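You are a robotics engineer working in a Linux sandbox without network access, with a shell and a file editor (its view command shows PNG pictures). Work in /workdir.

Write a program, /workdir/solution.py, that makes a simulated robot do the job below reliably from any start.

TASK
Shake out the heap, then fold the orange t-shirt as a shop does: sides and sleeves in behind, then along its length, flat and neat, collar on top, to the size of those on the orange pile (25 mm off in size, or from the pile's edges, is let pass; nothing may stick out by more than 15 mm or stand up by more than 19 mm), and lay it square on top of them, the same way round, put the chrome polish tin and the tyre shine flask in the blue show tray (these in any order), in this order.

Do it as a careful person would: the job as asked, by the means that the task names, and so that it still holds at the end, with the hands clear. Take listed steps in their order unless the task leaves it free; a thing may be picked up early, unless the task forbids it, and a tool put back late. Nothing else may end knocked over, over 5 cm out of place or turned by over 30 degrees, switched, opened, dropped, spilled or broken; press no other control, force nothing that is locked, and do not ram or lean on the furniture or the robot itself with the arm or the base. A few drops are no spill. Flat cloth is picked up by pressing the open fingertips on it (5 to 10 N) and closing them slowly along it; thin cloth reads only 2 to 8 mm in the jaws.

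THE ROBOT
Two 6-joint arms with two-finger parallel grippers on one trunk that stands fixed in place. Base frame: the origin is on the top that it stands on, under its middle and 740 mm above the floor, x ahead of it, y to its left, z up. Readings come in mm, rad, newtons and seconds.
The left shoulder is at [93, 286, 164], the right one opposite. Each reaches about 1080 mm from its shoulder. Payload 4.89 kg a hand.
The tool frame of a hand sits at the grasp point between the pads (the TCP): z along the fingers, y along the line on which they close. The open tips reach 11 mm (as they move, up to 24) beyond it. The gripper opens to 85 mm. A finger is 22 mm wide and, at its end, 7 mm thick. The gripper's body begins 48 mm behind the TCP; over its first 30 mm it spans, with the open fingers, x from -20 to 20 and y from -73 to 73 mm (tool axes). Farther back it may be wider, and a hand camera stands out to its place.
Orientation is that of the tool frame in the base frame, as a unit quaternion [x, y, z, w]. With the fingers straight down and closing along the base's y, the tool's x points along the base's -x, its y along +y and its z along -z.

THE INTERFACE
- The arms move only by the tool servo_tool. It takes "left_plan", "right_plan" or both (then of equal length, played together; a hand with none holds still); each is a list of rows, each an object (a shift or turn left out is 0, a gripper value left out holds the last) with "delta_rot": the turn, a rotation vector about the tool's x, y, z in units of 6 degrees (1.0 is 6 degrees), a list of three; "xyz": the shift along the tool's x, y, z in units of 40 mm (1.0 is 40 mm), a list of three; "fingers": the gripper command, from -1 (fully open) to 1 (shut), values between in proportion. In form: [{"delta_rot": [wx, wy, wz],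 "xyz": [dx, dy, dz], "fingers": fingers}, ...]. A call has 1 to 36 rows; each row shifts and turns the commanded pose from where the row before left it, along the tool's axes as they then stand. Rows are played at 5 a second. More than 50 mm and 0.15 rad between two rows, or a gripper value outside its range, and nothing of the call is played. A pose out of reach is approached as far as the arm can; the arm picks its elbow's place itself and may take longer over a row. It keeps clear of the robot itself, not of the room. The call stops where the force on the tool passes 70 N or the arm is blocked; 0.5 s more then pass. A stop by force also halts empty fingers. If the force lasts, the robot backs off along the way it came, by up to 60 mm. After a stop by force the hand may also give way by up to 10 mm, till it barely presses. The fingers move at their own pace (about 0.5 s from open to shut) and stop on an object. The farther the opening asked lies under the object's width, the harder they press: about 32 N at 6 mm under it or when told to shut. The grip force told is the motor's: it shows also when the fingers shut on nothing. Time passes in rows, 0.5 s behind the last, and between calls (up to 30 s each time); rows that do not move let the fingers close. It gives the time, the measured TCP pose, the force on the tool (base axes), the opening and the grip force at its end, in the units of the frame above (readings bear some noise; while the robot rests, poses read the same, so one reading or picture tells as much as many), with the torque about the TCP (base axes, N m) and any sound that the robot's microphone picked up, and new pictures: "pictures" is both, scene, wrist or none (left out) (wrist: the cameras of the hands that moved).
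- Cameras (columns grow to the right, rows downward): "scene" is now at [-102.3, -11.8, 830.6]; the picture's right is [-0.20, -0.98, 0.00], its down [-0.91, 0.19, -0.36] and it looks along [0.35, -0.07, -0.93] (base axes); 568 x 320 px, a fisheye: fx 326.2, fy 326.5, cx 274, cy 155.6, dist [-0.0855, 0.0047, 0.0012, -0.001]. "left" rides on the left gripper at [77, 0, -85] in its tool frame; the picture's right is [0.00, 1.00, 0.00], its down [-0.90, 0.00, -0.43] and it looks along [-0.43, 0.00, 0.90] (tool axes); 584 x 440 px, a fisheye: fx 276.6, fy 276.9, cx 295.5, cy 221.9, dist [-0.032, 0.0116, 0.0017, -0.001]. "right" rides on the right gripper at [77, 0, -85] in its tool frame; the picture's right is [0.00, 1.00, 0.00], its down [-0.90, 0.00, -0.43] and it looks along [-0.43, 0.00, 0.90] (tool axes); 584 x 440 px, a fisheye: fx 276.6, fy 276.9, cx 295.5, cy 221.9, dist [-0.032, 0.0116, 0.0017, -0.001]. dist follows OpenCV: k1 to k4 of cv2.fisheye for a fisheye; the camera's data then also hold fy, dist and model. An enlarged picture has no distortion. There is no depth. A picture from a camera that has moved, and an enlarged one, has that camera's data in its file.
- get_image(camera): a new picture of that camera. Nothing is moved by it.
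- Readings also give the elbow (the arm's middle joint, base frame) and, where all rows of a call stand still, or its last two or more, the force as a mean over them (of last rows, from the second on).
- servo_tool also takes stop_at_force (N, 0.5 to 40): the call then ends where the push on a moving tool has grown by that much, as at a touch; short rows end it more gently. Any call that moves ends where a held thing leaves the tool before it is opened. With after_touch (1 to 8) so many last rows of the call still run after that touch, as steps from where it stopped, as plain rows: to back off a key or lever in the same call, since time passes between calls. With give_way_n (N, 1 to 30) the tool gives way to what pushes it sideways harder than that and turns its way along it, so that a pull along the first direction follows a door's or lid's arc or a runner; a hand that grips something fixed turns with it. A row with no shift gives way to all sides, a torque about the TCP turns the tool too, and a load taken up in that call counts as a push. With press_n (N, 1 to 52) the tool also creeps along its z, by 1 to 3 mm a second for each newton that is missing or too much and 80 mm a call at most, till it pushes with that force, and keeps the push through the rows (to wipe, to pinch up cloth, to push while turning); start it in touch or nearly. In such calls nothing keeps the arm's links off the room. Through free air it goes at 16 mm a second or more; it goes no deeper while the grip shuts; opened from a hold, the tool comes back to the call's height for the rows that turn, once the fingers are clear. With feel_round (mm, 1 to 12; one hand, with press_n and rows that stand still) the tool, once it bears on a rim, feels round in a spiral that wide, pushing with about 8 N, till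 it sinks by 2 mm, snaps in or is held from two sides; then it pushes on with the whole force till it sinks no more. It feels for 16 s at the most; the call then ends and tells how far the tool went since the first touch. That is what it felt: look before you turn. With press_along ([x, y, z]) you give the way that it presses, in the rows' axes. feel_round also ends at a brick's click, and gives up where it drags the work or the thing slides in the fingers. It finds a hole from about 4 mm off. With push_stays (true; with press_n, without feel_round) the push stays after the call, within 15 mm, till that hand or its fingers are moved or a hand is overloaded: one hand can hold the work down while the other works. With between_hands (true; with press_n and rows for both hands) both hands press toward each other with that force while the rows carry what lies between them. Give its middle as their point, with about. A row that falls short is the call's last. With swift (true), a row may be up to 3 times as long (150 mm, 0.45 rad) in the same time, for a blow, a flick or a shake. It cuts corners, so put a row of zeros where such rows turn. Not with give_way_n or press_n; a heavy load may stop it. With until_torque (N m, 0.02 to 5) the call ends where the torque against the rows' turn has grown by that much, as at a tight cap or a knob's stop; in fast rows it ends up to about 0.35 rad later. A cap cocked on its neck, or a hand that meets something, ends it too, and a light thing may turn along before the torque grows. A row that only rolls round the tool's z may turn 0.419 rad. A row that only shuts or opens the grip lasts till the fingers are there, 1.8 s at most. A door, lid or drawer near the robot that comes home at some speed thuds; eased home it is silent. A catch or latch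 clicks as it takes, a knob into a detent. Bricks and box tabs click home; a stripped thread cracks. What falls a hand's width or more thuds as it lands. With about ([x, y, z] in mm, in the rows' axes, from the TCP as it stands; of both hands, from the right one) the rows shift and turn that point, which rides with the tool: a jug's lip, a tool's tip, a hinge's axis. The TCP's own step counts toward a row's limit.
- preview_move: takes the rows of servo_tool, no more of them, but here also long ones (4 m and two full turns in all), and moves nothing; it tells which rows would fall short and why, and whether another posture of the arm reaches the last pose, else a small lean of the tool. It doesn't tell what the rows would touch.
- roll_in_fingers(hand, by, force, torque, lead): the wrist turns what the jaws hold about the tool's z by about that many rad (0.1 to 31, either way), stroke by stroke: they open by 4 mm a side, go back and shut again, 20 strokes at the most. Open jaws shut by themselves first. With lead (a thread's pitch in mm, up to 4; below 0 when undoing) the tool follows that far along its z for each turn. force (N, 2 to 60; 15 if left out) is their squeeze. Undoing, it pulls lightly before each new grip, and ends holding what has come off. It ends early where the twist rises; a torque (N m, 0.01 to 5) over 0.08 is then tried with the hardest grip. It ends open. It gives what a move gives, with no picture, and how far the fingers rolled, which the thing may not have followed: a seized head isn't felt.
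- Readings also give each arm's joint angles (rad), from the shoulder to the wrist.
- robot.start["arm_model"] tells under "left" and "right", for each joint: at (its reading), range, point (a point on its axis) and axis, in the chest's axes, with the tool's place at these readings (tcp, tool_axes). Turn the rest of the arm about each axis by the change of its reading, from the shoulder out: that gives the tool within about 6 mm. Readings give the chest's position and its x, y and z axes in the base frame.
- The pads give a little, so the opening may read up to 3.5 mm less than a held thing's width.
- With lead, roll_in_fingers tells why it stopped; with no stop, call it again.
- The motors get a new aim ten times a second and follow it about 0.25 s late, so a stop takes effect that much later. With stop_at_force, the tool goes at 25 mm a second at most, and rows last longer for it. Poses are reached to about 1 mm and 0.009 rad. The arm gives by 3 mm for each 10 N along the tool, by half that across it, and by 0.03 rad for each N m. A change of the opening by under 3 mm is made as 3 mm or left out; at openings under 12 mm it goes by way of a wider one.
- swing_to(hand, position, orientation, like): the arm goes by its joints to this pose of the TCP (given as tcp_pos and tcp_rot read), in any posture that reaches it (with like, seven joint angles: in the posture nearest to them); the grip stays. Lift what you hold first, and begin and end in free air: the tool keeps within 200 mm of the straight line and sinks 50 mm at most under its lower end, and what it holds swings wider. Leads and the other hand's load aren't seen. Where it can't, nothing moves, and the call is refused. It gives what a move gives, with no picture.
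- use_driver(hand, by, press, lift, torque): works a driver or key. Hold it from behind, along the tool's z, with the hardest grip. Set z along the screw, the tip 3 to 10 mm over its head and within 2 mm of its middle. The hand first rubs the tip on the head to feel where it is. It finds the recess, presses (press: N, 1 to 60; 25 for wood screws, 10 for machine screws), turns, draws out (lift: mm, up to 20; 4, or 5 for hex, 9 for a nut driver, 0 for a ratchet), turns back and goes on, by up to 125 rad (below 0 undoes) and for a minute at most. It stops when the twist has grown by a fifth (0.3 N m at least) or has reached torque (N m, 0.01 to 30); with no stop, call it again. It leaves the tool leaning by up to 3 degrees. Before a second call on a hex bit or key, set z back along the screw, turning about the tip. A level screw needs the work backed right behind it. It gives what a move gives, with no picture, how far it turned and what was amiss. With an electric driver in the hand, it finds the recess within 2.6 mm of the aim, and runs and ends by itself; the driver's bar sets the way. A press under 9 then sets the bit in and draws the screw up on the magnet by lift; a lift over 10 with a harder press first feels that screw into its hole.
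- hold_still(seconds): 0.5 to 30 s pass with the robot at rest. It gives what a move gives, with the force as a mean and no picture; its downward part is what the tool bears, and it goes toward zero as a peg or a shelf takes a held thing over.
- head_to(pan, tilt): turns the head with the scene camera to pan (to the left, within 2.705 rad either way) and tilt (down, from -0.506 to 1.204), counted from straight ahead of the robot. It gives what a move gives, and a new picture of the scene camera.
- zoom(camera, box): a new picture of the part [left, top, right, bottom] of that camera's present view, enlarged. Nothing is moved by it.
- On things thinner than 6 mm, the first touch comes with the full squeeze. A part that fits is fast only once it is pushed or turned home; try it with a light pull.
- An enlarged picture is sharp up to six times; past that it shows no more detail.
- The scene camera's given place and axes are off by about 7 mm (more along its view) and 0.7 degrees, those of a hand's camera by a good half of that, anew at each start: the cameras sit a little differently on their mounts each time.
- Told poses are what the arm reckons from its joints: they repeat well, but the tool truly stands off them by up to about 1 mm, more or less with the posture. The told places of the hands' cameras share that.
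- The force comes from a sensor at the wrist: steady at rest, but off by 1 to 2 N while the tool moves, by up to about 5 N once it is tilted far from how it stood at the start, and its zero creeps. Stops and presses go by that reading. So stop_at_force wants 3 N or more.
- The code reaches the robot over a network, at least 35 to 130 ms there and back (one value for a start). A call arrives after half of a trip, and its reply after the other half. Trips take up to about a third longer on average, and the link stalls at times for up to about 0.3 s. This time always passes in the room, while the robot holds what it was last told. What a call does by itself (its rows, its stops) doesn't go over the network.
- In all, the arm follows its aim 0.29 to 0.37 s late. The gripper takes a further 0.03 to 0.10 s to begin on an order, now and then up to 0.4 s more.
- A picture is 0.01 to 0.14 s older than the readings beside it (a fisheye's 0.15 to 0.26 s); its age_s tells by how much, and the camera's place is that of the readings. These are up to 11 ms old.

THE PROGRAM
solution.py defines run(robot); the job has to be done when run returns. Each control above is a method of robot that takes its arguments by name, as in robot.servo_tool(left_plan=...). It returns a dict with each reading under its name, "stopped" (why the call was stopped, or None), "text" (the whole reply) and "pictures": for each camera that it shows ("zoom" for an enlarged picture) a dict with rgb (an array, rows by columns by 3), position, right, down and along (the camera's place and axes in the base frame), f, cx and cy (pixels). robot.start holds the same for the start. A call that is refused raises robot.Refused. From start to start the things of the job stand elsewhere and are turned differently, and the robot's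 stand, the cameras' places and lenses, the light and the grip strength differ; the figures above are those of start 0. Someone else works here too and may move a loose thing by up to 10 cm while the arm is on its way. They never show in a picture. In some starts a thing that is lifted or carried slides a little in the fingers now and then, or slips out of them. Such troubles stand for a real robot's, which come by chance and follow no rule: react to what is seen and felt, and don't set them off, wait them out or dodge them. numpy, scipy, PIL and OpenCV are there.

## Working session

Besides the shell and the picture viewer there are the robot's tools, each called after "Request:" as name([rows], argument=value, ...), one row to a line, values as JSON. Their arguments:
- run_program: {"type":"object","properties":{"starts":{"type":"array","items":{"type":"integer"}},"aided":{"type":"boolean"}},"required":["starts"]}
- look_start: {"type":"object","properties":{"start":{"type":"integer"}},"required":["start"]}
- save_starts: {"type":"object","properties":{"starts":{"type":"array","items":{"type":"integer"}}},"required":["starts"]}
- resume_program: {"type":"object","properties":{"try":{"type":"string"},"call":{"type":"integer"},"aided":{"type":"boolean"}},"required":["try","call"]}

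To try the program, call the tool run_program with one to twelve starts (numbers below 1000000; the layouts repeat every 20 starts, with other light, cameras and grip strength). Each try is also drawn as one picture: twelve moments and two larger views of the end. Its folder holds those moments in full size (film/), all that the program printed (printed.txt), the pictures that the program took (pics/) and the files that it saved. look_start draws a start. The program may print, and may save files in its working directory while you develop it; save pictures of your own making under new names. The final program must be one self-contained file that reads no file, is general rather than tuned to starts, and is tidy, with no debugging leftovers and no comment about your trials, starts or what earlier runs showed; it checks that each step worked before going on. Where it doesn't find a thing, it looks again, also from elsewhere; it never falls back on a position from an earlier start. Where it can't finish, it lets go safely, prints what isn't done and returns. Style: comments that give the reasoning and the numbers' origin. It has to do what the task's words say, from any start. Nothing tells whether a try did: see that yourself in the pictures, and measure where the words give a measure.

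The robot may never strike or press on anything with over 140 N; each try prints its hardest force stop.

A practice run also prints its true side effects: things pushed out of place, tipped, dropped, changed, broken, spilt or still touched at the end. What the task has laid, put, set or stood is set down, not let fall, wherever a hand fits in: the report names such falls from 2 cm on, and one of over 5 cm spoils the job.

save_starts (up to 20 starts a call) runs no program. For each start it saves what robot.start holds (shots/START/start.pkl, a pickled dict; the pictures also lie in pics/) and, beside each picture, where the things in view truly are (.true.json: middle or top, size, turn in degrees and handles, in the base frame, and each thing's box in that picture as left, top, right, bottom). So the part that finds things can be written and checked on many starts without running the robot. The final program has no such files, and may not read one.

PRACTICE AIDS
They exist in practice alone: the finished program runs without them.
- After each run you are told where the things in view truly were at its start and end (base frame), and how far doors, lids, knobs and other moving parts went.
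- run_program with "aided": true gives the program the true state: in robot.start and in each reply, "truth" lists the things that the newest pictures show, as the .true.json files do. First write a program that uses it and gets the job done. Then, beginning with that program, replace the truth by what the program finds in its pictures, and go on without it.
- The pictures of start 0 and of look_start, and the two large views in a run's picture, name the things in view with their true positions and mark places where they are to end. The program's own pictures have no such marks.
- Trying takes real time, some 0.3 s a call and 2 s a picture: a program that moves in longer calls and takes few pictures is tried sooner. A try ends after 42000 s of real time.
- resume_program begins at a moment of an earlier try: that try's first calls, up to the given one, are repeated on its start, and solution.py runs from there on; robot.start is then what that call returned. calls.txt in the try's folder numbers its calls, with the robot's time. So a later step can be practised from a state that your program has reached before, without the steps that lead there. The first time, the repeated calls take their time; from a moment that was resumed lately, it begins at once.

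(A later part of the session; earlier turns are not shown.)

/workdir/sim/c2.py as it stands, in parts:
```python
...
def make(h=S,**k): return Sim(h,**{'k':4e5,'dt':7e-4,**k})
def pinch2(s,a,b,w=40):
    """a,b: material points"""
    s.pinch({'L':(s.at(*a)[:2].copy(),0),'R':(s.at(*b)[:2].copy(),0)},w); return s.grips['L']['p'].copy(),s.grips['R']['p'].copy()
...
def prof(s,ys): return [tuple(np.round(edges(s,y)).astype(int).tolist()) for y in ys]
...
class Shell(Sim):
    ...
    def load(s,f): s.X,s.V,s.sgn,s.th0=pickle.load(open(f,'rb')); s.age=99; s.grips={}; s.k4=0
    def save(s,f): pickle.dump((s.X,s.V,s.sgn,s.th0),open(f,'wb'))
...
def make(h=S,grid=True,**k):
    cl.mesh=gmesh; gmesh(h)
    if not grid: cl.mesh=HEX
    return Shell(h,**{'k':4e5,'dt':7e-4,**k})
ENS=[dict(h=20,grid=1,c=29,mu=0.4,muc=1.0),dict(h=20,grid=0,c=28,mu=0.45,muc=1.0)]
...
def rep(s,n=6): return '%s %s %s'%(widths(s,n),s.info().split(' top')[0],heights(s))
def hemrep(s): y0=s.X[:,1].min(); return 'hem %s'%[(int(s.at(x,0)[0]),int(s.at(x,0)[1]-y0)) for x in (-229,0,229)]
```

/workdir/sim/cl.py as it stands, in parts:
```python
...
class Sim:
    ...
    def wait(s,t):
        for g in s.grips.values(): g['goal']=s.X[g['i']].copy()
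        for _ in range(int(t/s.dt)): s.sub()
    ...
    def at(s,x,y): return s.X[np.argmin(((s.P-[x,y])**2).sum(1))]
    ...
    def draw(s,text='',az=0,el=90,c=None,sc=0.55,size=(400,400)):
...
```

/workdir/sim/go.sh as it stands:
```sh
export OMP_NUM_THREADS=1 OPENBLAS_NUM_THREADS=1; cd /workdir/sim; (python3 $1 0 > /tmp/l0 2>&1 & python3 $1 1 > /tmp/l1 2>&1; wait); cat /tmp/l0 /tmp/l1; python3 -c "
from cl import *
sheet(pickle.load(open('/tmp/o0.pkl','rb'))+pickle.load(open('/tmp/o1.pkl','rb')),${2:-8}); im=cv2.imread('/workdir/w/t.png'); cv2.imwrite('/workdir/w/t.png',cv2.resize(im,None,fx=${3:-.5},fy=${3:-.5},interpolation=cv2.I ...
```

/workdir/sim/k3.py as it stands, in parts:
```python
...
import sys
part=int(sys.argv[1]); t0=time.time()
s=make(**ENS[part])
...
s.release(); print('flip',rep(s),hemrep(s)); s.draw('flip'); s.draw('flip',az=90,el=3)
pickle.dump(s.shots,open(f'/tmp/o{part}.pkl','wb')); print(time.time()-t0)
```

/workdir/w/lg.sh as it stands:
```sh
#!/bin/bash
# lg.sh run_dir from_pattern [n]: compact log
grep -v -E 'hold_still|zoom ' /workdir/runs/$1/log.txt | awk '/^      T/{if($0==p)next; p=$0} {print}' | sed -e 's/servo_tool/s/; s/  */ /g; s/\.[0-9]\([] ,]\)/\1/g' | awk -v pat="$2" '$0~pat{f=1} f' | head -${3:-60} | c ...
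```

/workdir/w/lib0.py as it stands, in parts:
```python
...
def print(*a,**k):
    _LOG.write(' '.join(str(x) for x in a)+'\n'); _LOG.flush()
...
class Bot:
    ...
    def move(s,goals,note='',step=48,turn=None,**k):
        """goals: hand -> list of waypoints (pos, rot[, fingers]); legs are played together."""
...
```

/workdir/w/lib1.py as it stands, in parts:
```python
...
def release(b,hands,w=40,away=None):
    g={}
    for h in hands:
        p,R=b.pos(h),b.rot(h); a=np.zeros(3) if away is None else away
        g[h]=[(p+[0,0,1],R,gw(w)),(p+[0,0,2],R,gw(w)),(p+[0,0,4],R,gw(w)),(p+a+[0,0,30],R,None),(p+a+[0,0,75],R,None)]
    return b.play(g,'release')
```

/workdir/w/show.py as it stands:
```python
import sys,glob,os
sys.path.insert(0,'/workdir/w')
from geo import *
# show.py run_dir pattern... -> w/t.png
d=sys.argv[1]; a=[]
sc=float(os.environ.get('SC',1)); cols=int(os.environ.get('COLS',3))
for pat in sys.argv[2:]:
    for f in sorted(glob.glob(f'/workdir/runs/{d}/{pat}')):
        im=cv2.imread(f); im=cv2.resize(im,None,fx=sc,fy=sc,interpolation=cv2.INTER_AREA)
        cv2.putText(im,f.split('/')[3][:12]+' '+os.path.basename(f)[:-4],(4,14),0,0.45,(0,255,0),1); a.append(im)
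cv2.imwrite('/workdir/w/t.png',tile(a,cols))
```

```bash
cd /workdir; for d in runs/004_* runs/008_* runs/009_* runs/010_*; do grep -H -m12 '   truth' $d/log.txt 2>/dev/null | head -9 | cut -c1-150; done | head -120; cat w/lib0.py | head -80
```

```text
runs/008_start0/log.txt:   truth polish board Box([  88.4 -328.8] -38.0deg 100x170) max u 180
runs/008_start0/log.txt:   truth folded orange t-shirt Box([849.9  21.2] 0.0deg 286x372) max u 993
runs/008_start0/log.txt:   truth tyre shine flask Box([  60.1 -364.2] -38.0deg 44x30) max u 87
runs/008_start0/log.txt:   truth chrome polish tin Box([ 115.3 -293.4] -38.0deg 52x52) max u 152
runs/008_start0/log.txt:   truth polish board Box([  88.4 -328.8] -38.0deg 100x170) max u 180
runs/008_start0/log.txt:   truth folded orange t-shirt Box([789.8  10.6] 14.0deg 286x372) max u 974
runs/008_start0/log.txt:   truth tyre shine flask Box([  60.1 -364.2] -38.0deg 44x30) max u 87
runs/008_start0/log.txt:   truth chrome polish tin Box([ 115.3 -293.4] -38.0deg 52x52) max u 152
runs/008_start0/log.txt:   truth blue show tray Box([189.5 -87.7] -3.0deg 130x170) max u 259
runs/008_start11/log.txt:   truth folded orange t-shirt Box([917.1 -26.2] -2.0deg 286x372) max u 1067
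runs/008_start11/log.txt:   truth polish board Box([ 248.9 -379. ] -90.0deg 100x170) max u 334
runs/008_start11/log.txt:   truth tyre shine flask Box([ 203.6 -379. ] -90.0deg 44x30) max u 219
runs/008_start11/log.txt:   truth chrome polish tin Box([ 294.2 -379. ] -90.0deg 52x52) max u 320
runs/008_start11/log.txt:   truth folded orange t-shirt Box([813.9 -48.8] 17.0deg 286x372) max u 1005
runs/008_start11/log.txt:   truth polish board Box([ 248.9 -379. ] -90.0deg 100x170) max u 334
runs/008_start11/log.txt:   truth tyre shine flask Box([ 203.6 -379. ] -90.0deg 44x30) max u 219
runs/008_start11/log.txt:   truth chrome polish tin Box([ 294.2 -379. ] -90.0deg 52x52) max u 320
runs/008_start11/log.txt:   truth blue show tray Box([ 232.6 -116.7] -26.0deg 130x170) max u 328
runs/008_start17/log.txt:   truth polish board Box([ 154.9 -381.1] -89.0deg 100x170) max u 241
runs/008_start17/log.txt:   truth tyre shine flask Box([ 109.6 -382.5] -89.0deg 44x30) max u 125
runs/008_start17/log.txt:   truth chrome polish tin Box([ 200.1 -379.7] -89.0deg 52x52) max u 227
runs/008_start17/log.txt:   truth folded orange t-shirt Box([815.3 -23.3] -6.0deg 286x372) max u 977
runs/008_start17/log.txt:   truth polish board Box([ 154.9 -381.1] -89.0deg 100x170) max u 241
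runs/008_start17/log.txt:   truth tyre shine flask Box([ 109.6 -382.5] -89.0deg 44x30) max u 125
runs/008_start17/log.txt:   truth chrome polish tin Box([ 200.1 -379.7] -89.0deg 52x52) max u 227
runs/008_start17/log.txt:   truth folded orange t-shirt Box([749.5 -17. ] 8.0deg 286x372) max u 917
runs/008_start17/log.txt:   truth blue show tray Box([  86.3 -179.6] 32.0deg 130x170) max u 186
runs/008_start18/log.txt:   truth folded orange t-shirt Box([915.7  -3.5] -17.0deg 286x372) max u 1107
runs/008_start18/log.txt:   truth polish board Box([ 248.2 -317.5] 85.0deg 100x170) max u 337
runs/008_start18/log.txt:   truth tyre shine flask Box([ 202.9 -313.2] 85.0deg 44x30) max u 220
runs/008_start18/log.txt:   truth chrome polish tin Box([ 292.7 -321. ] 85.0deg 52x52) max u 321
runs/008_start18/log.txt:   truth folded orange t-shirt Box([714.2  50.9] -14.0deg 286x372) max u 898
runs/008_start18/log.txt:   truth polish board Box([ 248.2 -317.5] 85.0deg 100x170) max u 337
runs/008_start18/log.txt:   truth tyre shine flask Box([ 202.9 -313.2] 85.0deg 44x30) max u 220
runs/008_start18/log.txt:   truth chrome polish tin Box([ 292.7 -321. ] 85.0deg 52x52) max u 321
runs/008_start18/log.txt:   truth white washing tub Box([ 992.1 -369.8] 1.0deg 290x220) max u 1139
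runs/008_start3/log.txt:   truth folded orange t-shirt Box([941.2  70. ] -1.0deg 286x372) max u 1087
runs/008_start3/log.txt:   truth polish board Box([ 239.  -277.2] -49.0deg 100x170) max u 336
runs/008_start3/log.txt:   truth tyre shine flask Box([ 205.1 -306.9] -49.0deg 44x30) max u 231
runs/008_start3/log.txt:   truth chrome polish tin Box([ 272.9 -247.5] -49.0deg 52x52) max u 310
runs/008_start3/log.txt:   truth folded orange t-shirt Box([886.   71.4] 10.0deg 286x372) max u 1059
runs/008_start3/log.txt:   truth polish board Box([ 239.  -277.2] -49.0deg 100x170) max u 336
runs/008_start3/log.txt:   truth tyre shine flask Box([ 205.1 -306.9] -49.0deg 44x30) max u 231
runs/008_start3/log.txt:   truth chrome polish tin Box([ 272.9 -247.5] -49.0deg 52x52) max u 310
runs/008_start3/log.txt:   truth blue show tray Box([182.4 -63.6] 0.0deg 130x170) max u 247
runs/008_start7/log.txt:   truth folded orange t-shirt Box([946.8 -23.3] 4.0deg 286x372) max u 1102
runs/008_start7/log.txt:   truth polish board Box([ 222.  -393.2] 69.0deg 100x170) max u 319
runs/008_start7/log.txt:   truth tyre shine flask Box([ 263.8 -409.4] 69.0deg 44x30) max u 286
runs/008_start7/log.txt:   truth chrome polish tin Box([ 179.6 -377.6] 69.0deg 52x52) max u 213
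runs/008_start7/log.txt:   truth folded orange t-shirt Box([816.7 -47.4] 14.0deg 286x372) max u 1000
runs/008_start7/log.txt:   truth polish board Box([ 222.  -393.2] 69.0deg 100x170) max u 319
runs/008_start7/log.txt:   truth tyre shine flask Box([ 263.8 -409.4] 69.0deg 44x30) max u 286
runs/008_start7/log.txt:   truth chrome polish tin Box([ 179.6 -377.6] 69.0deg 52x52) max u 213
runs/008_start7/log.txt:   truth blue show tray Box([ 195.9 -126.6] -18.0deg 130x170) max u 284
runs/009_start0/log.txt:   truth polish board Box([  88.4 -328.8] -38.0deg 100x170) max u 180
runs/009_start0/log.txt:   truth folded orange t-shirt Box([849.9  21.2] 0.0deg 286x372) max u 993
runs/009_start0/log.txt:   truth tyre shine flask Box([  60.1 -364.2] -38.0deg 44x30) max u 87
runs/009_start0/log.txt:   truth chrome polish tin Box([ 115.3 -293.4] -38.0deg 52x52) max u 152
runs/009_start0/log.txt:   truth polish board Box([  88.4 -328.8] -38.0deg 100x170) max u 180
runs/009_start0/log.txt:   truth folded orange t-shirt Box([849.9  21.2] 0.0deg 286x372) max u 993
runs/009_start0/log.txt:   truth tyre shine flask Box([  60.1 -364.2] -38.0deg 44x30) max u 87
runs/009_start0/log.txt:   truth chrome polish tin Box([ 115.3 -293.4] -38.0deg 52x52) max u 152
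runs/009_start0/log.txt:   truth blue show tray Box([189.5 -87.7] -3.0deg 130x170) max u 259
runs/009_start1/log.txt:   truth folded orange t-shirt Box([921.4   3.5] 14.0deg 286x372) max u 1105
runs/009_start1/log.txt:   truth polish board Box([ 178.2 -381.8] -44.0deg 100x170) max u 273
runs/009_start1/log.txt:   truth tyre shine flask Box([ 147.1 -414.4] -44.0deg 44x30) max u 173
runs/009_start1/log.txt:   truth chrome polish tin Box([ 210. -350.] -44.0deg 52x52) max u 247
runs/009_start11/log.txt:   truth folded orange t-shirt Box([917.1 -26.2] -2.0deg 286x372) max u 1067
runs/009_start11/log.txt:   truth polish board Box([ 248.9 -379. ] -90.0deg 100x170) max u 334
runs/009_start11/log.txt:   truth tyre shine flask Box([ 203.6 -379. ] -90.0deg 44x30) max u 219
runs/009_start11/log.txt:   truth chrome polish tin Box([ 294.2 -379. ] -90.0deg 52x52) max u 320
runs/009_start17/log.txt:   truth polish board Box([ 154.9 -381.1] -89.0deg 100x170) max u 241
runs/009_start17/log.txt:   truth tyre shine flask Box([ 109.6 -382.5] -89.0deg 44x30) max u 125
runs/009_start17/log.txt:   truth chrome polish tin Box([ 200.1 -379.7] -89.0deg 52x52) max u 227
runs/009_start17/log.txt:   truth folded orange t-shirt Box([815.3 -23.3] -6.0deg 286x372) max u 977
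runs/009_start17/log.txt:   truth polish board Box([ 154.9 -381.1] -89.0deg 100x170) max u 241
runs/009_start17/log.txt:   truth tyre shine flask Box([ 109.6 -382.5] -89.0deg 44x30) max u 125
runs/009_start17/log.txt:   truth chrome polish tin Box([ 200.1 -379.7] -89.0deg 52x52) max u 227
runs/009_start17/log.txt:   truth folded orange t-shirt Box([779.2 -18.4] 2.0deg 286x372) max u 929
runs/009_start17/log.txt:   truth blue show tray Box([  86.3 -179.6] 32.0deg 130x170) max u 186
runs/009_start3/log.txt:   truth folded orange t-shirt Box([941.2  70. ] -1.0deg 286x372) max u 1087
runs/009_start3/log.txt:   truth polish board Box([ 239.  -277.2] -49.0deg 100x170) max u 336
runs/009_start3/log.txt:   truth tyre shine flask Box([ 205.1 -306.9] -49.0deg 44x30) max u 231
runs/009_start3/log.txt:   truth chrome polish tin Box([ 272.9 -247.5] -49.0deg 52x52) max u 310
runs/009_start3/log.txt:   truth folded orange t-shirt Box([936.9  61.5] 1.0deg 286x372) max u 1083
runs/009_start3/log.txt:   truth polish board Box([ 239.  -277.2] -49.0deg 100x170) max u 336
runs/009_start3/log.txt:   truth tyre shine flask Box([ 205.1 -306.9] -49.0deg 44x30) max u 231
runs/009_start3/log.txt:   truth chrome polish tin Box([ 272.9 -247.5] -49.0deg 52x52) max u 310
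runs/009_start3/log.txt:   truth blue show tray Box([182.4 -63.6] 0.0deg 130x170) max u 247
runs/009_start6/log.txt:   truth polish board Box([ 152.7 -381.8] -4.0deg 100x170) max u 209
runs/009_start6/log.txt:   truth tyre shine flask Box([ 155.6 -336.6] -4.0deg 44x30) max u 179
runs/009_start6/log.txt:   truth chrome polish tin Box([ 149.2 -426.4] -4.0deg 52x52) max u 177
runs/009_start6/log.txt:   truth folded orange t-shirt Box([951.8  -4.2] 0.0deg 286x372) max u 1095
runs/009_start6/log.txt:   truth polish board Box([ 152.7 -381.8] -4.0deg 100x170) max u 209
runs/009_start6/log.txt:   truth tyre shine flask Box([ 155.6 -336.6] -4.0deg 44x30) max u 179
runs/009_start6/log.txt:   truth chrome polish tin Box([ 149.2 -426.4] -4.0deg 52x52) max u 177
runs/009_start6/log.txt:   truth folded orange t-shirt Box([951.8  -4.2] 0.0deg 286x372) max u 1095
runs/009_start6/log.txt:   truth white washing tub Box([ 953.9 -361.3] 2.0deg 290x220) max u 1103
runs/010_start0/log.txt:   truth polish board Box([  88.4 -328.8] -38.0deg 100x170) max u 180
runs/010_start0/log.txt:   truth folded orange t-shirt Box([849.9  21.2] 0.0deg 286x372) max u 993
runs/010_start0/log.txt:   truth tyre shine flask Box([  60.1 -364.2] -38.0deg 44x30) max u 87
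runs/010_start0/log.txt:   truth chrome polish tin Box([ 115.3 -293.4] -38.0deg 52x52) max u 152
runs/010_start0/log.txt:   truth polish board Box([  88.4 -328.8] -38.0deg 100x170) max u 180
runs/010_start0/log.txt:   truth folded orange t-shirt Box([851.4  19.8] 0.0deg 286x372) max u 994
runs/010_start0/log.txt:   truth tyre shine flask Box([  60.1 -364.2] -38.0deg 44x30) max u 87
runs/010_start0/log.txt:   truth chrome polish tin Box([ 115.3 -293.4] -38.0deg 52x52) max u 152
runs/010_start0/log.txt:   truth blue show tray Box([189.5 -87.7] -3.0deg 130x170) max u 259
runs/010_start1/log.txt:   truth folded orange t-shirt Box([921.4   3.5] 14.0deg 286x372) max u 1105
runs/010_start1/log.txt:   truth polish board Box([ 178.2 -381.8] -44.0deg 100x170) max u 273
runs/010_start1/log.txt:   truth tyre shine flask Box([ 147.1 -414.4] -44.0deg 44x30) max u 173
runs/010_start1/log.txt:   truth chrome polish tin Box([ 210. -350.] -44.0deg 52x52) max u 247
runs/010_start1/log.txt:   truth folded orange t-shirt Box([875.4 -12.7] 16.0deg 286x372) max u 1064
runs/010_start1/log.txt:   truth polish board Box([ 178.2 -381.8] -44.0deg 100x170) max u 273
runs/010_start1/log.txt:   truth tyre shine flask Box([ 147.1 -414.4] -44.0deg 44x30) max u 173
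runs/010_start1/log.txt:   truth chrome polish tin Box([ 210. -350.] -44.0deg 52x52) max u 247
runs/010_start1/log.txt:   truth blue show tray Box([ 201.5 -118.1] 0.0deg 130x170) max u 267
runs/010_start16/log.txt:   truth folded orange t-shirt Box([866.2  -9.2] 4.0deg 286x372) max u 1022
runs/010_start16/log.txt:   truth polish board Box([ 110.3 -342.2] 86.0deg 100x170) max u 199
runs/010_start16/log.txt:   truth tyre shine flask Box([ 155.6 -345.1] 86.0deg 44x30) max u 172
runs/010_start16/log.txt:   truth chrome polish tin Box([  65.1 -339.4] 86.0deg 52x52) max u 93
import time, pickle
_LOG=open('log.txt','w')
def print(*a,**k):
    _LOG.write(' '.join(str(x) for x in a)+'\n'); _LOG.flush()
import numpy as np
import cv2
from scipy.spatial.transform import Rotation as Rot

S2=np.sqrt(0.5)
def uv(u,v,z=0.0): return np.array([(u-v)*S2,(u+v)*S2,z])
def touv(p): return np.array([(p[0]+p[1])*S2,(p[1]-p[0])*S2,p[2]])
def unit(v):
    v=np.asarray(v,float); return v/np.linalg.norm(v)
def frame(z,y):
    z=unit(z); y=unit(np.asarray(y,float)-z*np.dot(y,z))
    return Rot.from_matrix(np.column_stack([np.cross(y,z),y,z]))
DOWN=Rot.from_quat([0,1,0,0])
def down(yaw=0.0,tilt=0.0,toward=None):
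    R=Rot.from_rotvec([0,0,yaw])*DOWN
    if tilt:
        t=yaw if toward is None else toward
        R=Rot.from_rotvec(tilt*np.array([np.sin(t),-np.cos(t),0]))*R
    return R
def tip(w):
    return 24.3-(57-np.sqrt(57**2-(w/2-5.5)**2))
def rotm(a,t):
    K=np.array([[0,-a[2],a[1]],[a[2],0,-a[0]],[-a[1],a[0],0]])
    return np.eye(3)+np.sin(t)*K+(1-np.cos(t))*K@K
class Arm:
    J=[0,1,3,4,5,6]
    def __init__(s,m,chest):
        s.at=np.array(m['at'])[s.J]; s.rng=np.array(m['range'])[s.J]
        s.pt=np.array(m['point'])[s.J]+chest; s.ax=np.array([unit(m['axis'][j]) for j in s.J])
        s.tcp=np.array(m['tcp'])+chest; s.R=np.array(m['tool_axes']).T
    def fk(s,q):
        R=np.eye(3); t=np.zeros(3); pts=[]; axs=[]
        for p,a,d in zip(s.pt,s.ax,q-s.at):
            pts.append(R@p+t); axs.append(R@a)
            M=rotm(a,d); t=R@(p-M@p)+t; R=R@M
        return R@s.tcp+t,R@s.R,np.array(pts),np.array(axs)
    def ik(s,p,R,q):
        q=np.array(q,float); M=R.as_matrix()
        for _ in range(40):
            t,A,pts,axs=s.fk(q)
            e=np.r_[p-t,300*Rot.from_matrix(M@A.T).as_rotvec()]
            if np.linalg.norm(e)<0.5: return q
            J=np.vstack([np.cross(axs,t-pts).T,300*axs.T])
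            d=np.linalg.solve(J.T@J+100*np.eye(6),J.T@e)
            q=np.clip(q+d*min(1,0.5/np.abs(d).max()),s.rng[:,0]+0.03,s.rng[:,1]-0.03)
        return None

class Bot:
    def __init__(s, robot):
        s.r=robot; s.last=robot.start; s.n=0
        s.grip={h:1-2*min(85,robot.start[h+'_grip_width'])/85 if robot.start[h+'_gripper_force']<5 else 1 for h in('left','right')}
        s.log=[]; s.t0=time.time()
    def pos(s,h): return np.array(s.last[h+'_tcp_pos'],float)
    def rot(s,h): return Rot.from_quat(s.last[h+'_tcp_rot'])
    def q(s,h): return np.array(s.last[h+'_joint angles'])[Arm.J]
    def truth(s,name='orange t-shirt'):
        return s.T.get(name)
    T={}
    def call(s,name,note='',**k):
        t=time.time()
        o=getattr(s.r,name)(**k); s.n+=1
        if 'left_tcp_pos' in o: s.last=o
        for th in reversed(o.get('truth') or []): s.T[th['name']]=th
        L=s.last
        print('%3d %-10s %-14s wall %5.1f t=%s L%s w%.1f F%s R%s w%.1f F%s %s'%(s.n,name,note,time.time()-t,o.get('time_s'),np.round(L['left_tcp_pos']).astype(int),L['left_grip_width'],L['left_contact_force'],np.round(L['right_tcp_pos']).astype(int),L['right_grip_width'],L['right_contact_force'],(o.get('stopped') or '')[:70]),flush=True)
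        for l in o.get('text','').split('\n'):
            if 'reach' in l or 'sound' in l or 'short' in l or 'heard' in l: print('      !',l[:220])
        for th in o.get('truth') or []:
            if th['name']=='orange t-shirt': print('      T',th['own_corners'],th['neck'],th['lies_open'],th['top_z'])
        s.log.append((s.n,name,note,{k:v for k,v in o.items() if k!='pictures'}))
        pickle.dump(s.log,open('log.pkl','wb'))
        return o
    def play(s,paths,note='',**k):
        """paths: hand -> list of (pos, rot, fingers or None), one a row."""
        n=max(len(p) for p in paths.values()); plans={}
        for h,path in paths.items():
```

```bash
cd /workdir; python3 - <<'E'
import pickle,glob,numpy as np,re
def uv(p): return np.array([(p[0]+p[1]),(p[1]-p[0])])/2**.5
A={}
for f in sorted(glob.glob('runs/*/log.pkl')):
    n=int(re.search(r'start(\d+)',f).group(1))
    try: L=pickle.load(open(f,'rb'))
    except Exception as e: continue
    for r in L:
        for t in (r[3].get('truth') or []):
            if 'centre' in t and 'size' in t: A.setdefault(n,{}).setdefault(t['name'],t)
import json
for n in range(20):
    for f in sorted(glob.glob(f'shots/{n}/pics/*.true.json')):
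        d=json.load(open(f))
        for t in (d if isinstance(d,list) else d.get('things',[])):
            if 'centre' in t and 'size' in t: A.setdefault(n,{}).setdefault(t['name'],t)
pickle.dump(A,open('w/layouts.pkl','wb'))
def ext(t):
    a=np.radians(t['yaw']-45); c=uv(t['centre']); d=np.array([np.cos(a),np.sin(a)]); e=np.array([-d[1],d[0]])
    P=np.array([c+i*d*t['size'][0]/2+j*e*t['size'][1]/2 for i in(-1,1) for j in (-1,1)]); return P.min(0).round().astype(int),P.max(0).round().astype(int)
for n in sorted(A):
    s=''
    for k,lab in (('white washing tub','tub'),('folded orange t-shirt','pile'),('blue show tray','tray'),('tyre shine flask','flask'),('chrome polish tin','tin')):
        if k in A[n]:
            a,b=ext(A[n][k]); s+=' %s u%d..%d v%d..%d |'%(lab,a[0],b[0],a[1],b[1])
    print(n,s)
print(set(k for n in A for k in A[n]))
E
```

```text
0  tub u789..1082 v-424..-199 | pile u707..993 v-165..207 | tray u120..259 v-176..1 | flask u34..87 v-390..-339 | tin u79..152 v-330..-257 |
1  tub u856..1146 v-472..-252 | pile u738..1105 v-212..219 | tray u137..267 v-203..-33 | flask u121..173 v-440..-388 | tin u173..247 v-387..-313 |
2  pile u729..1075 v-224..192 | tray u83..282 v-236..-24 | flask u168..215 v-435..-401 | tin u171..228 v-356..-300 |
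3  tub u857..1147 v-385..-165 | pile u795..1087 v-118..258 | tray u117..247 v-149..21 | flask u179..231 v-333..-280 | tin u236..310 v-284..-211 |
4  flask u145..198 v-374..-322 | tin u74..148 v-452..-378 |
5  tub u818..1108 v-468..-248 | pile u757..1049 v-213..164 | tray u91..258 v-259..-62 | flask u109..157 v-407..-354 | tin u174..246 v-464..-392 |
6  tub u805..1103 v-476..-246 | pile u809..1095 v-190..182 | tray u110..303 v-216..-5 | flask u133..179 v-353..-320 | tin u121..177 v-454..-399 |
7  tub u850..1140 v-460..-240 | pile u791..1102 v-219..172 | tray u108..284 v-227..-26 | flask u242..286 v-435..-384 | tin u146..213 v-411..-344 |
8  pile u741..1046 v-193..194 | flask u149..202 v-428..-381 | tin u181..251 v-360..-290 |
9  tub u798..1092 v-482..-257 | pile u794..1123 v-198..206 | tray u156..295 v-199..-23 | flask u198..242 v-372..-320 | tin u103..170 v-414..-346 |
10  pile u682..1005 v-203..196 | flask u81..120 v-439..-389 | tin u156..219 v-425..-362 |
11  tub u802..1099 v-484..-254 | pile u768..1067 v-217..165 | tray u137..328 v-222..-12 | flask u189..219 v-401..-357 | tin u268..320 v-405..-353 |
12  pile u711..1052 v-215..197 | flask u183..213 v-383..-339 | tin u82..134 v-387..-335 |
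13  tub u850..1140 v-460..-240 | pile u753..1082 v-204..200 | tray u117..305 v-241..-32 | flask u161..208 v-408..-374 | tin u147..204 v-330..-273 |
14  flask u107..144 v-444..-396 | tin u183..244 v-435..-374 |
15  tray u147..319 v-214..-15 | flask u139..190 v-355..-314 | tin u109..173 v-453..-389 |
16  tub u778..1075 v-478..-248 | pile u711..1022 v-205..186 | tray u60..266 v-236..-22 | flask u139..172 v-368..-322 | tin u37..93 v-367..-312 |
17  tub u749..1039 v-460..-240 | pile u654..977 v-223..177 | tray u-14..186 v-286..-73 | flask u94..125 v-405..-360 | tin u174..227 v-406..-353 |
18  tub u845..1139 v-482..-257 | pile u725..1107 v-223..216 | tray u91..284 v-236..-26 | flask u186..220 v-336..-290 | tin u265..321 v-349..-293 |
19  pile u731..1061 v-215..189 | flask u148..194 v-328..-295 | tin u150..205 v-429..-373 |
{'folded orange t-shirt', 'tyre shine flask', 'blue show tray', 'polish board', 'white washing tub', 'chrome polish tin', 'carton leaflet', 'hub jig'}
```

```bash
cd /workdir; SC=0.9 COLS=4 python3 w/show.py '010_start*' 'v_pile.png' 's_12_stacked.png'; bash w/lg.sh 010_start7 '== stack' 60
```

```text
== stack (Box([ 515 -310] 2.0deg 313x370)) min 63.0
== slide_pile (Box([862 -37] 9.0deg 286x372)) min 63.0
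 61 s 9 wall 2 t=136 | L [1126 1 76] y4 l0 w84 g0 F[-0 0 -0] 
 62 s 15 wall 5 t=139 | L [1035 3 88] y9 l0 w84 g0 F[ 0 -0. -0] 
== find_pile ([862 -37]) min 63.1
 63 s 4 wall 2 t=141 | L [880 -36 440] y0 l0 w84 g0 F[ 0. 0 -0] | R [ 59 -480 390. ] y44 l0 w85 g0 F[ 0 0 -0] 
 -> find_pile Box([868 -43] 12.3deg 286x372)
 66 s 8 wall 2 t=145 | L [ 664 -250 62] y-88 l12 w60 g0 F[ 0 0 -0] | R [ 359 -260 61. ] y-87 l11 w60 g0 F[-0 0 -0] 
 67 s 2 wall 34 t=146 | L [ 666 -250 7] y-88 l12 w60 g0 F[-0 0 3] | R [ 360. -261 7] y-87 l11 w60 g1 F[-1. 0 4] 
 T [[391, -196, 10], [640, -209, 2], [581, -232, 9], [480, -228, 8]] [503, -144, 2] 0.32 50.0
 68 s 8 wall 190 t=149 | L [ 643. -251 8] y-88 l27 w9 g36 F[-0 -0 3. ] | R [ 384 -259 9] y-87 l27 w7 g25 F[ 0 -0 2] 
 T [[386, -192, 13], [629, -209, 2], [582, -233, 7], [478, -225, 7]] [504, -144, 2] 0 50.0
 69 s 12 wall 205 t=153 | L [ 830 -233 314] y-74 l19 w8 g35 F[ 0 0 -1] | R [ 573 -267 312] y-91 l43 w6 g24 F[ 1 1 -2] 
 T [[547, -211, 334], [820, -190, 309], [773, -209, 281], [655, -205, 293]] [673, -164, 278] 0.17 366.0
 T [[548, -210, 334], [820, -190, 309], [773, -209, 281], [655, -205, 292]] [673, -164, 278] 0.17 366.0
 71 s 14 wall 167 t=157 | L [1001 -49 135. ] y-67 l30 w8 g34 F[ 1 0 -0] | R [ 749 -105 133] y-84 l48 w6 g24 F[ 1 1 -2] 
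 T [[712, -57, 144], [986, -7, 138], [939, -27, 106], [822, -40, 107]] [837, -1, 98] 0.25 181.0
 73 s 15 wall 153 t=161 | L [1006 43 93] y-77 l12 w60 g0 F[ 0 0 -0] | R [707 -22 101] y-78 l27 w60 g0 F[ 0 0 -1. ] 
 T [[707, 44, 43], [965, 78, 41], [919, 44, 45], [803, 23, 43]] [825, 76, 41] 0.29 86.0
== return_pile () min 76.1
== find_pile ([868 -43], 49) min 76.1
 75 s 9 wall 2 t=164 | L [886 -43 440. ] y0 l0 w85 g0 F[ 0 -0. -0] | R [ 61 -483. 390] y45 l0 w85 g0 F[ 0 -0. 0] 
 -> find_pile Box([873 -55] 9.9deg 286x372)
== slide_pile (Box([951 -27] 4.4deg 286x372)) min 76.1
 78 s 5 wall 2 t=167 | L [694 -67 80] y9 l19 w85 g0 F[ 0 -0 -0] 
 79 s 16 wall 97 t=171 | L [773 -22. 89] y4 l20 w85 g0 F[-0 -0 -1] 
 T [[798, 91, 46], [1061, 83, 41], [1010, 56, 45], [894, 52, 43]] [921, 103, 41] 0.29 86.0
== find_pile ([951 -27], 49) min 77.8
 80 s 5 wall 36 t=173 | L [968 -27 439] y0 l0 w85 g0 F[-0 0. -0] | R [ 60 -480 390] y44 l0 w85 g0 F[ 0 -0 -0] 
 T [[798, 91, 46], [1061, 83, 41], [1010, 56, 45], [894, 52, 43]] [921, 103, 41] 0 86.0
 -> find_pile Box([950 -36] 2.2deg 286x372)
== put_in_tray (find_flask, 44, 55, 52, 1) min 78.5
== locate (find_tray, [ 214 -254], 260) min 78.5
 84 s 5 wall 1 t=176 | R [ 267 -200 258] y44 l0 w85 g0 F[ 0 0 -0] 
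 87 s 3 wall 1 t=179 | R [249 -75 260] y45 l0 w85 g0 F[ 0 0 -0] 
 -> locate Box([ 196 -129] -17.7deg 130x171)
== locate (find_flask, [ 214 -254], 170) min 78.6
 90 s 3 wall 1 t=182 | R [ 270 -200 169] y45 l0 w85 g0 F[ 0 0 -0] 
 93 s 4 wall 1 t=185 | R [ 267 -198 400] y44 l0 w85 g0 F[ 0. 0 -0] 
 96 s 4 wall 1 t=188 | R [ 319 -344. 170] y44 l0 w85 g0 F[ 0 0 -0] 
 99 s 2 wall 1 t=190 | R [ 319 -359 169] y45 l0 w85 g0 F[ 0 0 -0] 
 -> locate Box([ 264 -414] -21.0deg 28x42)
102 s 10 wall 2 t=194 | R [ 264 -414 125] y-21 l0 w85 g0 F[ 0 0 -0] 
103 s 4 wall 3 t=198 | R [ 264 -413 54] y-20 l0 w85 g0 F[0 0 0] 
104 s 4 wall 2 t=200 | R [ 264 -414 55] y-20 l0 w44 g18 F[ 0 0 -1] 
105 s 13 wall 5 t=203 | R [208 -92 99] y-107 l0 w44 g17 F[ 0 0 -1] 
106 s 7 wall 5 t=206 | R [209 -93 45] y-107 l0 w44 g18 F[0 0 0. ] stopped in row 7 (right hand): the force on the tool changed by as much as was asked; the commanded pose now lies on the row's line, as far along as the tool go
107 s 3 wall 1 t=208 | R [208 -93 45] y-107 l0 w64 g0 F[0 0 0] 
== locate (find_tray, [ 196 -129], 260) min 79.2
108 s 8 wall 2 t=210 | R [250 -76 259] y44 l0 w85 g0 F[ 0 0 -0] 
 -> locate Box([ 196 -129] -17.7deg 130x171)
== locate (find_flask, [208. -92], 170) min 79.3
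111 s 2 wall 1 t=213 | R [263. -38 171] y45 l0 w85 g0 F[ 0 -0 0] 
 -> locate Box([210 -95. ] 74.1deg 27x40)
== put_in_tray (find_tin, 52, 22, 38, -1) min 79.3
== locate (find_tray, [ 214 -254], 260) min 79.3
114 s 3 wall 1 t=215 | R [ 268 -199 258. ] y45 l0 w85 g0 F[0. 0 0] 
117 s 3 wall 1 t=218 | R [251 -77 260. ] y44 l0 w85 g0 F[0 0 0] 
 -> locate Box([ 196 -130. ] -17.7deg 130x170)
== locate (find_tin, [ 214 -254], 170) min 79.4
```

View /workdir/w/t.png

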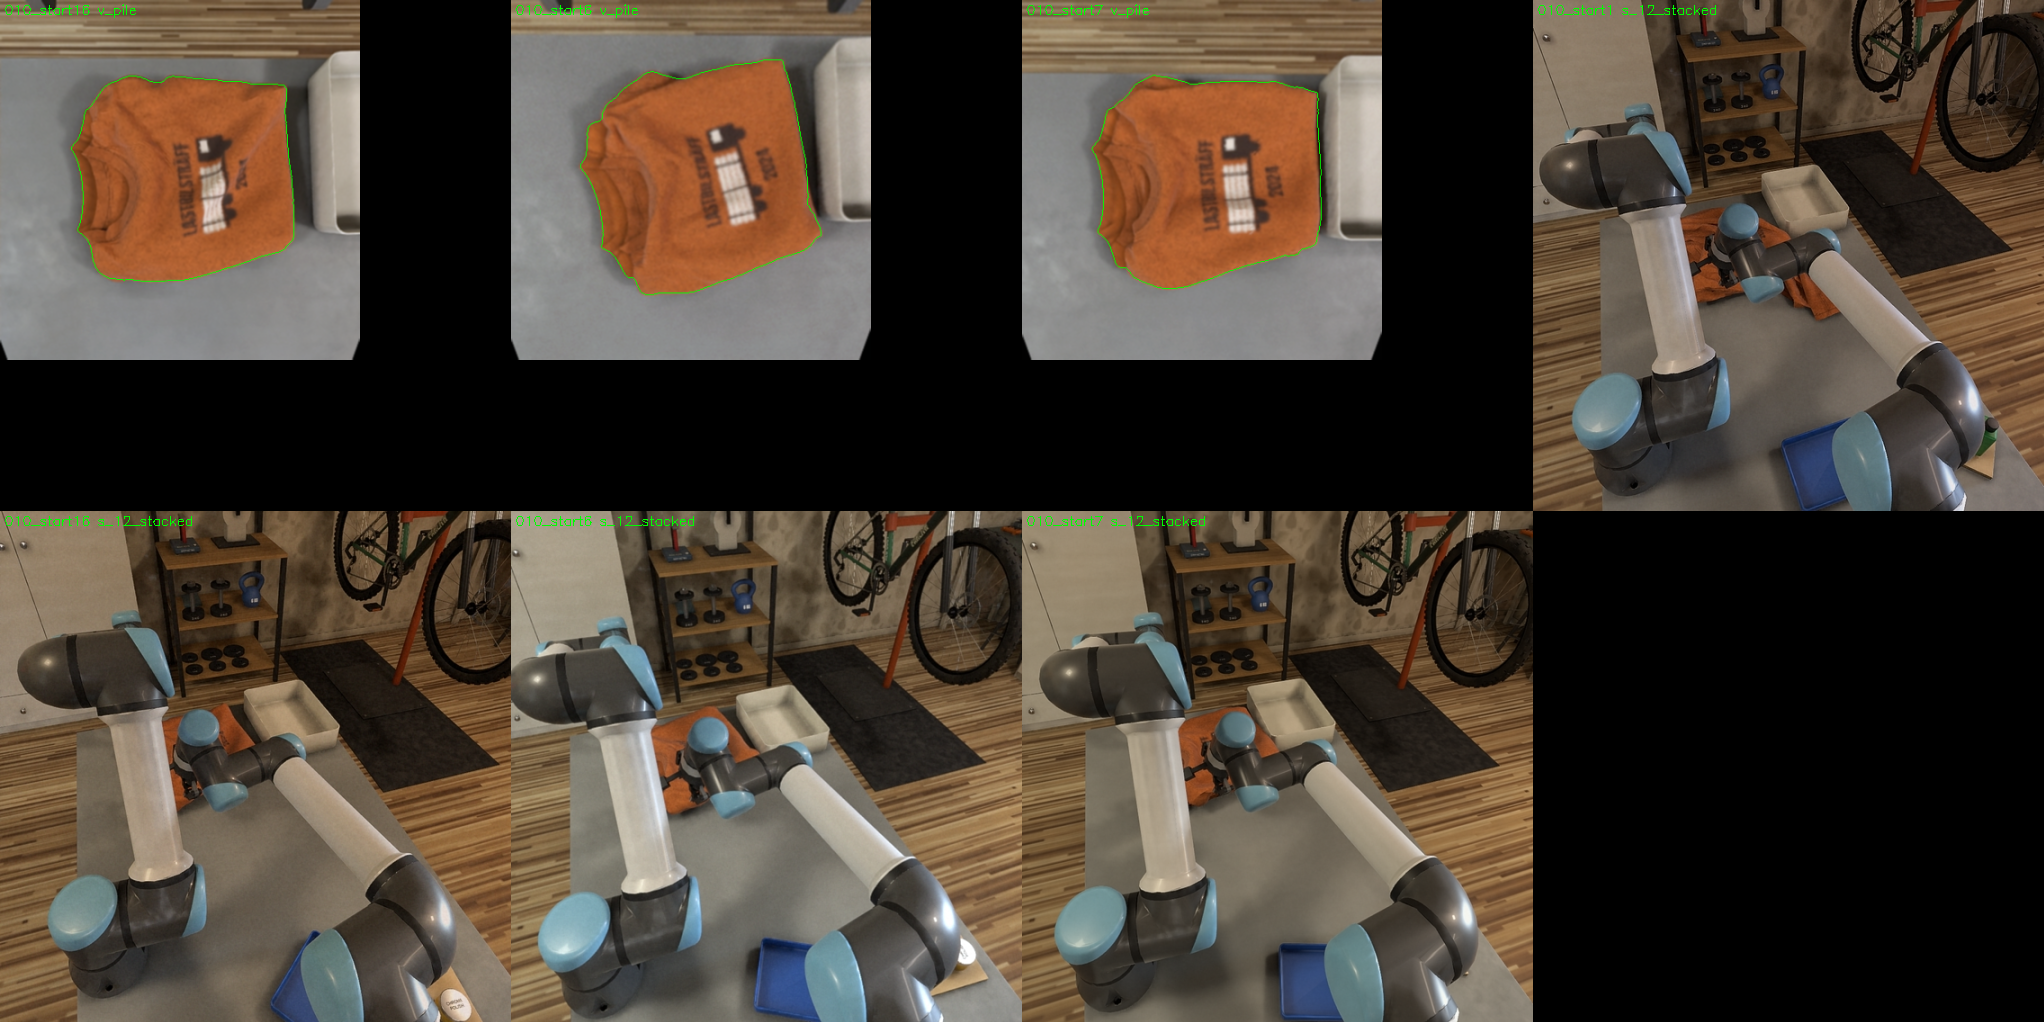

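```bash
cd /workdir; SC=0.9 COLS=4 python3 w/show.py '0[01][09]_start*' 'v_01_shake*.png'
```

```text
(no output)
```

View /workdir/w/t.png

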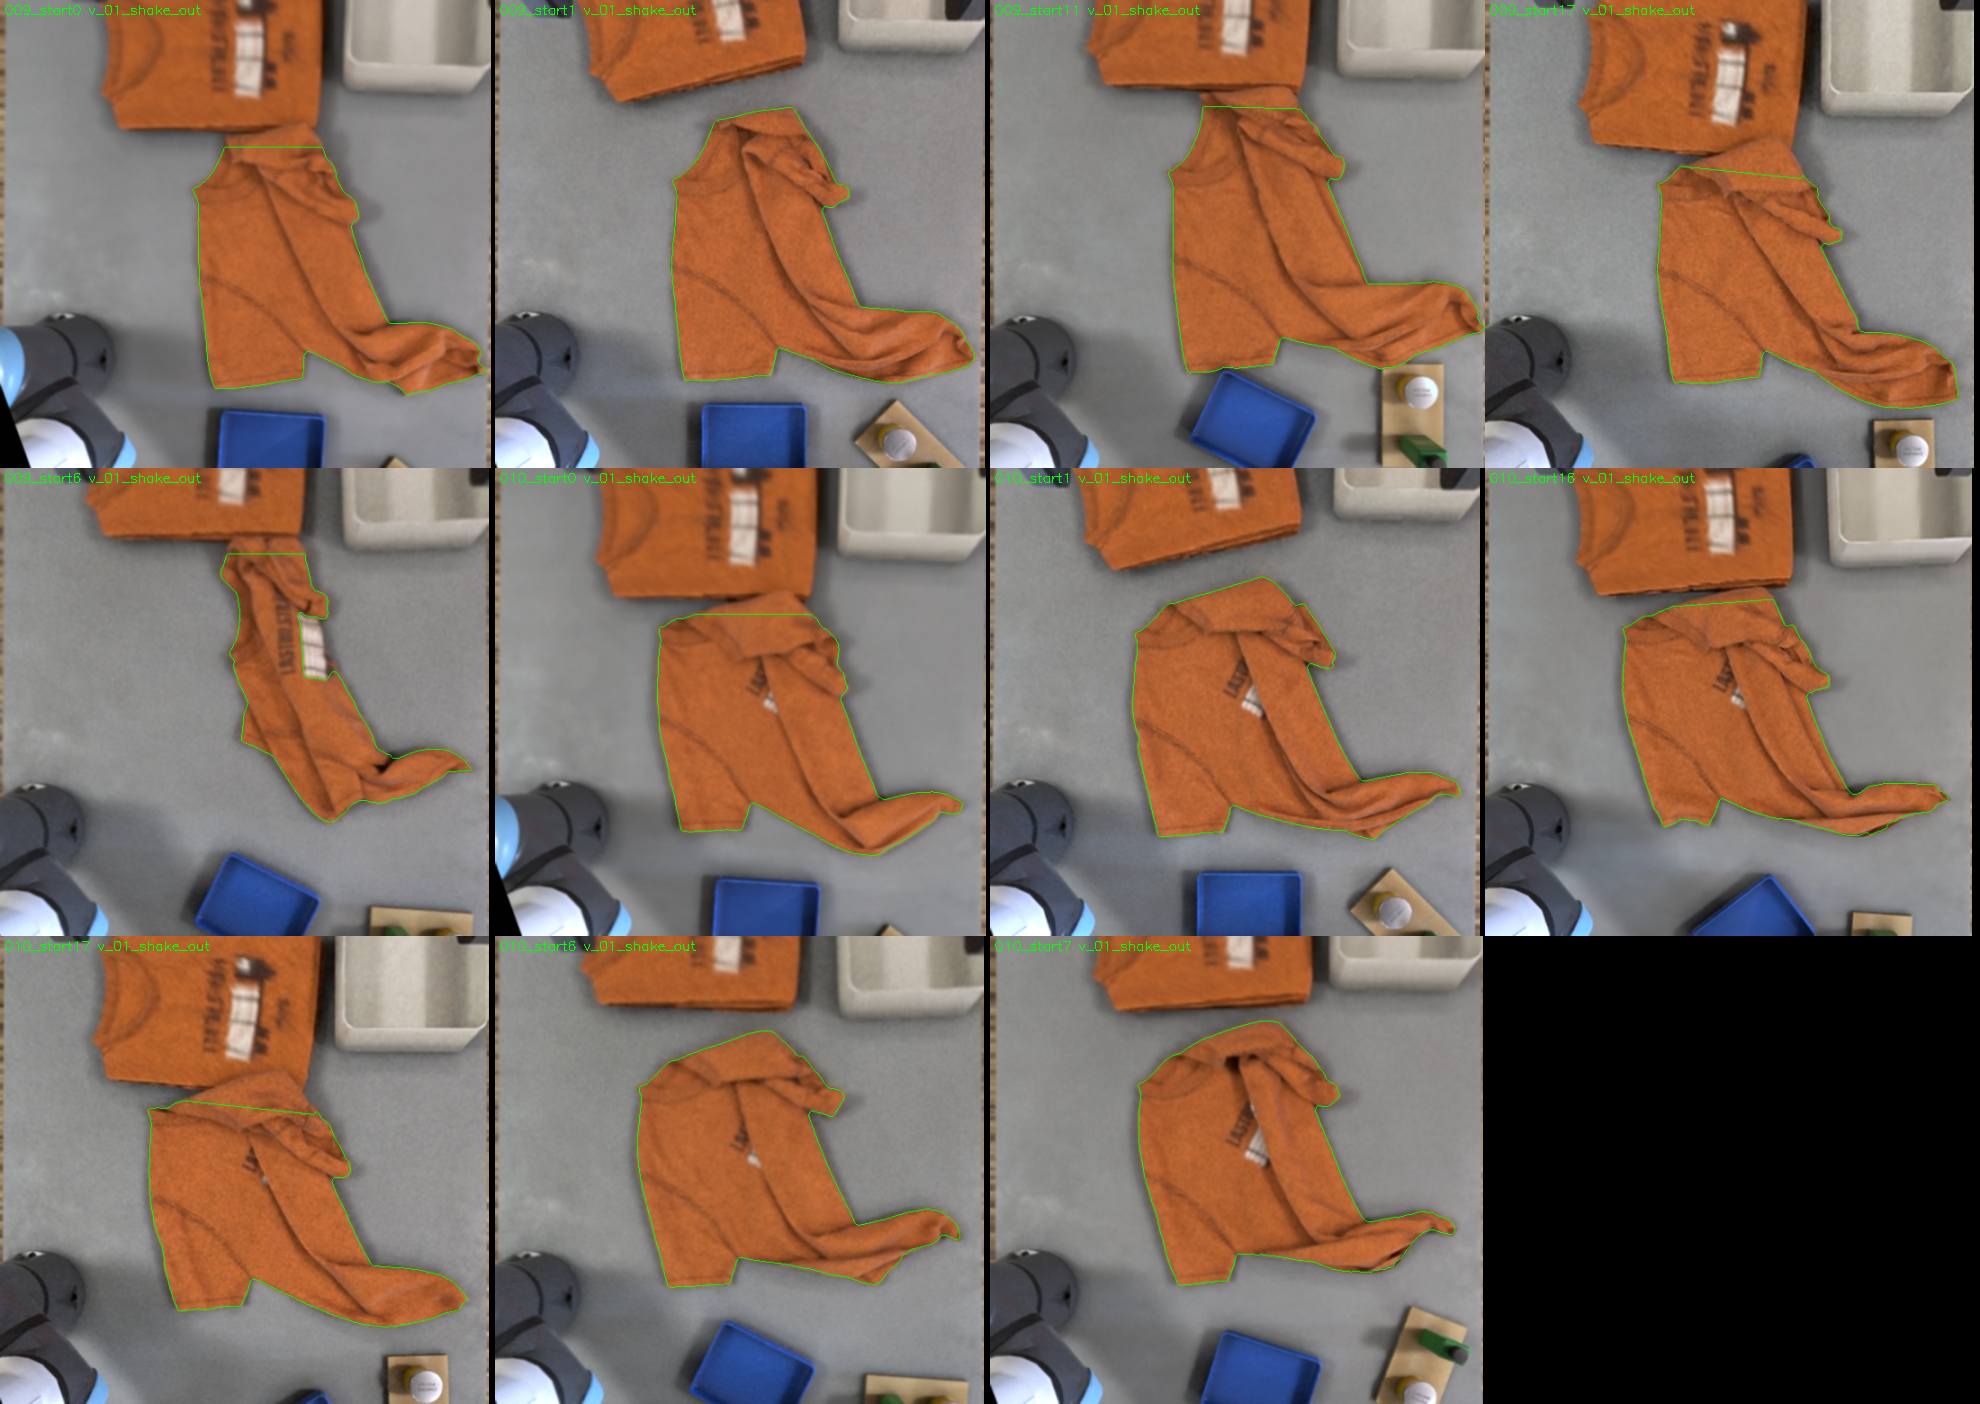

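```bash
cd /workdir; cat > sim/k4.py <<'E'
from c2 import *
import sys
part=int(sys.argv[1]); t0=time.time()
for name,back,top in (('b70',70,0),('b95',95,-10)):
    s=make(**ENS[part])
    L,R=pinch2(s,(-143,612),(-215,14)); span=np.hypot(*(L-R)[:2]); F=0
    yR=14; yL=yR+(L[1]-R[1])+10
    def two(uL,zL,uR,zR): return {'L':np.array([uL,yL,zL]),'R':np.array([uR,yR,zR])}
    s.move(two(-150,150,-200,200),300); s.move(two(-200,480,-200,550),400); s.move(two(-520,520,-390,590),400); s.wait(.2)
    s.move(two(-520,485,-390,555),150); s.move(two(-390,385,-385,458)); s.move(two(-180,185,-180,258)); s.move(two(-30,35,top-10,95))
    s.move(two(-5,14,top-35,62),150); s.move(two(0,10,-back,16),150); s.release()
    print('A',name,rep(s),prof(s,[20,150,300,450,600]),hemrep(s),s.at(-352,490).round(),s.at(0,300).round()); s.draw('A'+name); s.save(f'A{name}{part}.pkl')
pickle.dump(s.shots if 0 else SH,open(f'/tmp/o{part}.pkl','wb')); print(time.time()-t0)
E
sed -i 's/^part=int/SH=[]; part=int/; s/s.save(f.A{name}{part}.pkl.)/&; SH+=s.shots/' sim/k4.py; bash sim/go.sh k4.py 4 1
```

```text
A b70 [379, 377, 374, 370, 489, 327] 496x674 h50/90/max 1/18/29 [(-187, -18), (-392, -15), (-386, -13), (-468, -12), (-393, -7)] hem [(-78, 0), (-157, 5), (-396, 13)] [-201.  503.    5.] [-156.  319.    2.]
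A b95 [370, 370, 369, 369, 487, 327] 496x674 h50/90/max 1/18/28 [(-181, -24), (-393, -23), (-387, -18), (-468, -12), (-394, -7)] hem [(-92, 1), (-158, 5), (-397, 14)] [-205.  507.    5.] [-157.  319.    2.]
14.528207063674927
A b70 [332, 367, 367, 367, 482, 324] 490x678 h50/90/max 1/19/32 [(-391, -24), (-384, -16), (-374, -8), (-457, 1), (-359, 5)] hem [(-96, 4), (-153, 7), (-391, 22)] [-198.  487.    5.] [-145.  303.    2.]
A b95 [321, 362, 364, 365, 480, 326] 491x678 h50/90/max 1/19/31 [(-393, -34), (-385, -23), (-375, -11), (-457, -1), (-360, 6)] hem [(-120, 8), (-154, 7), (-392, 22)] [-201.  493.    5.] [-146.  303.    2.]
16.40192747116089
```

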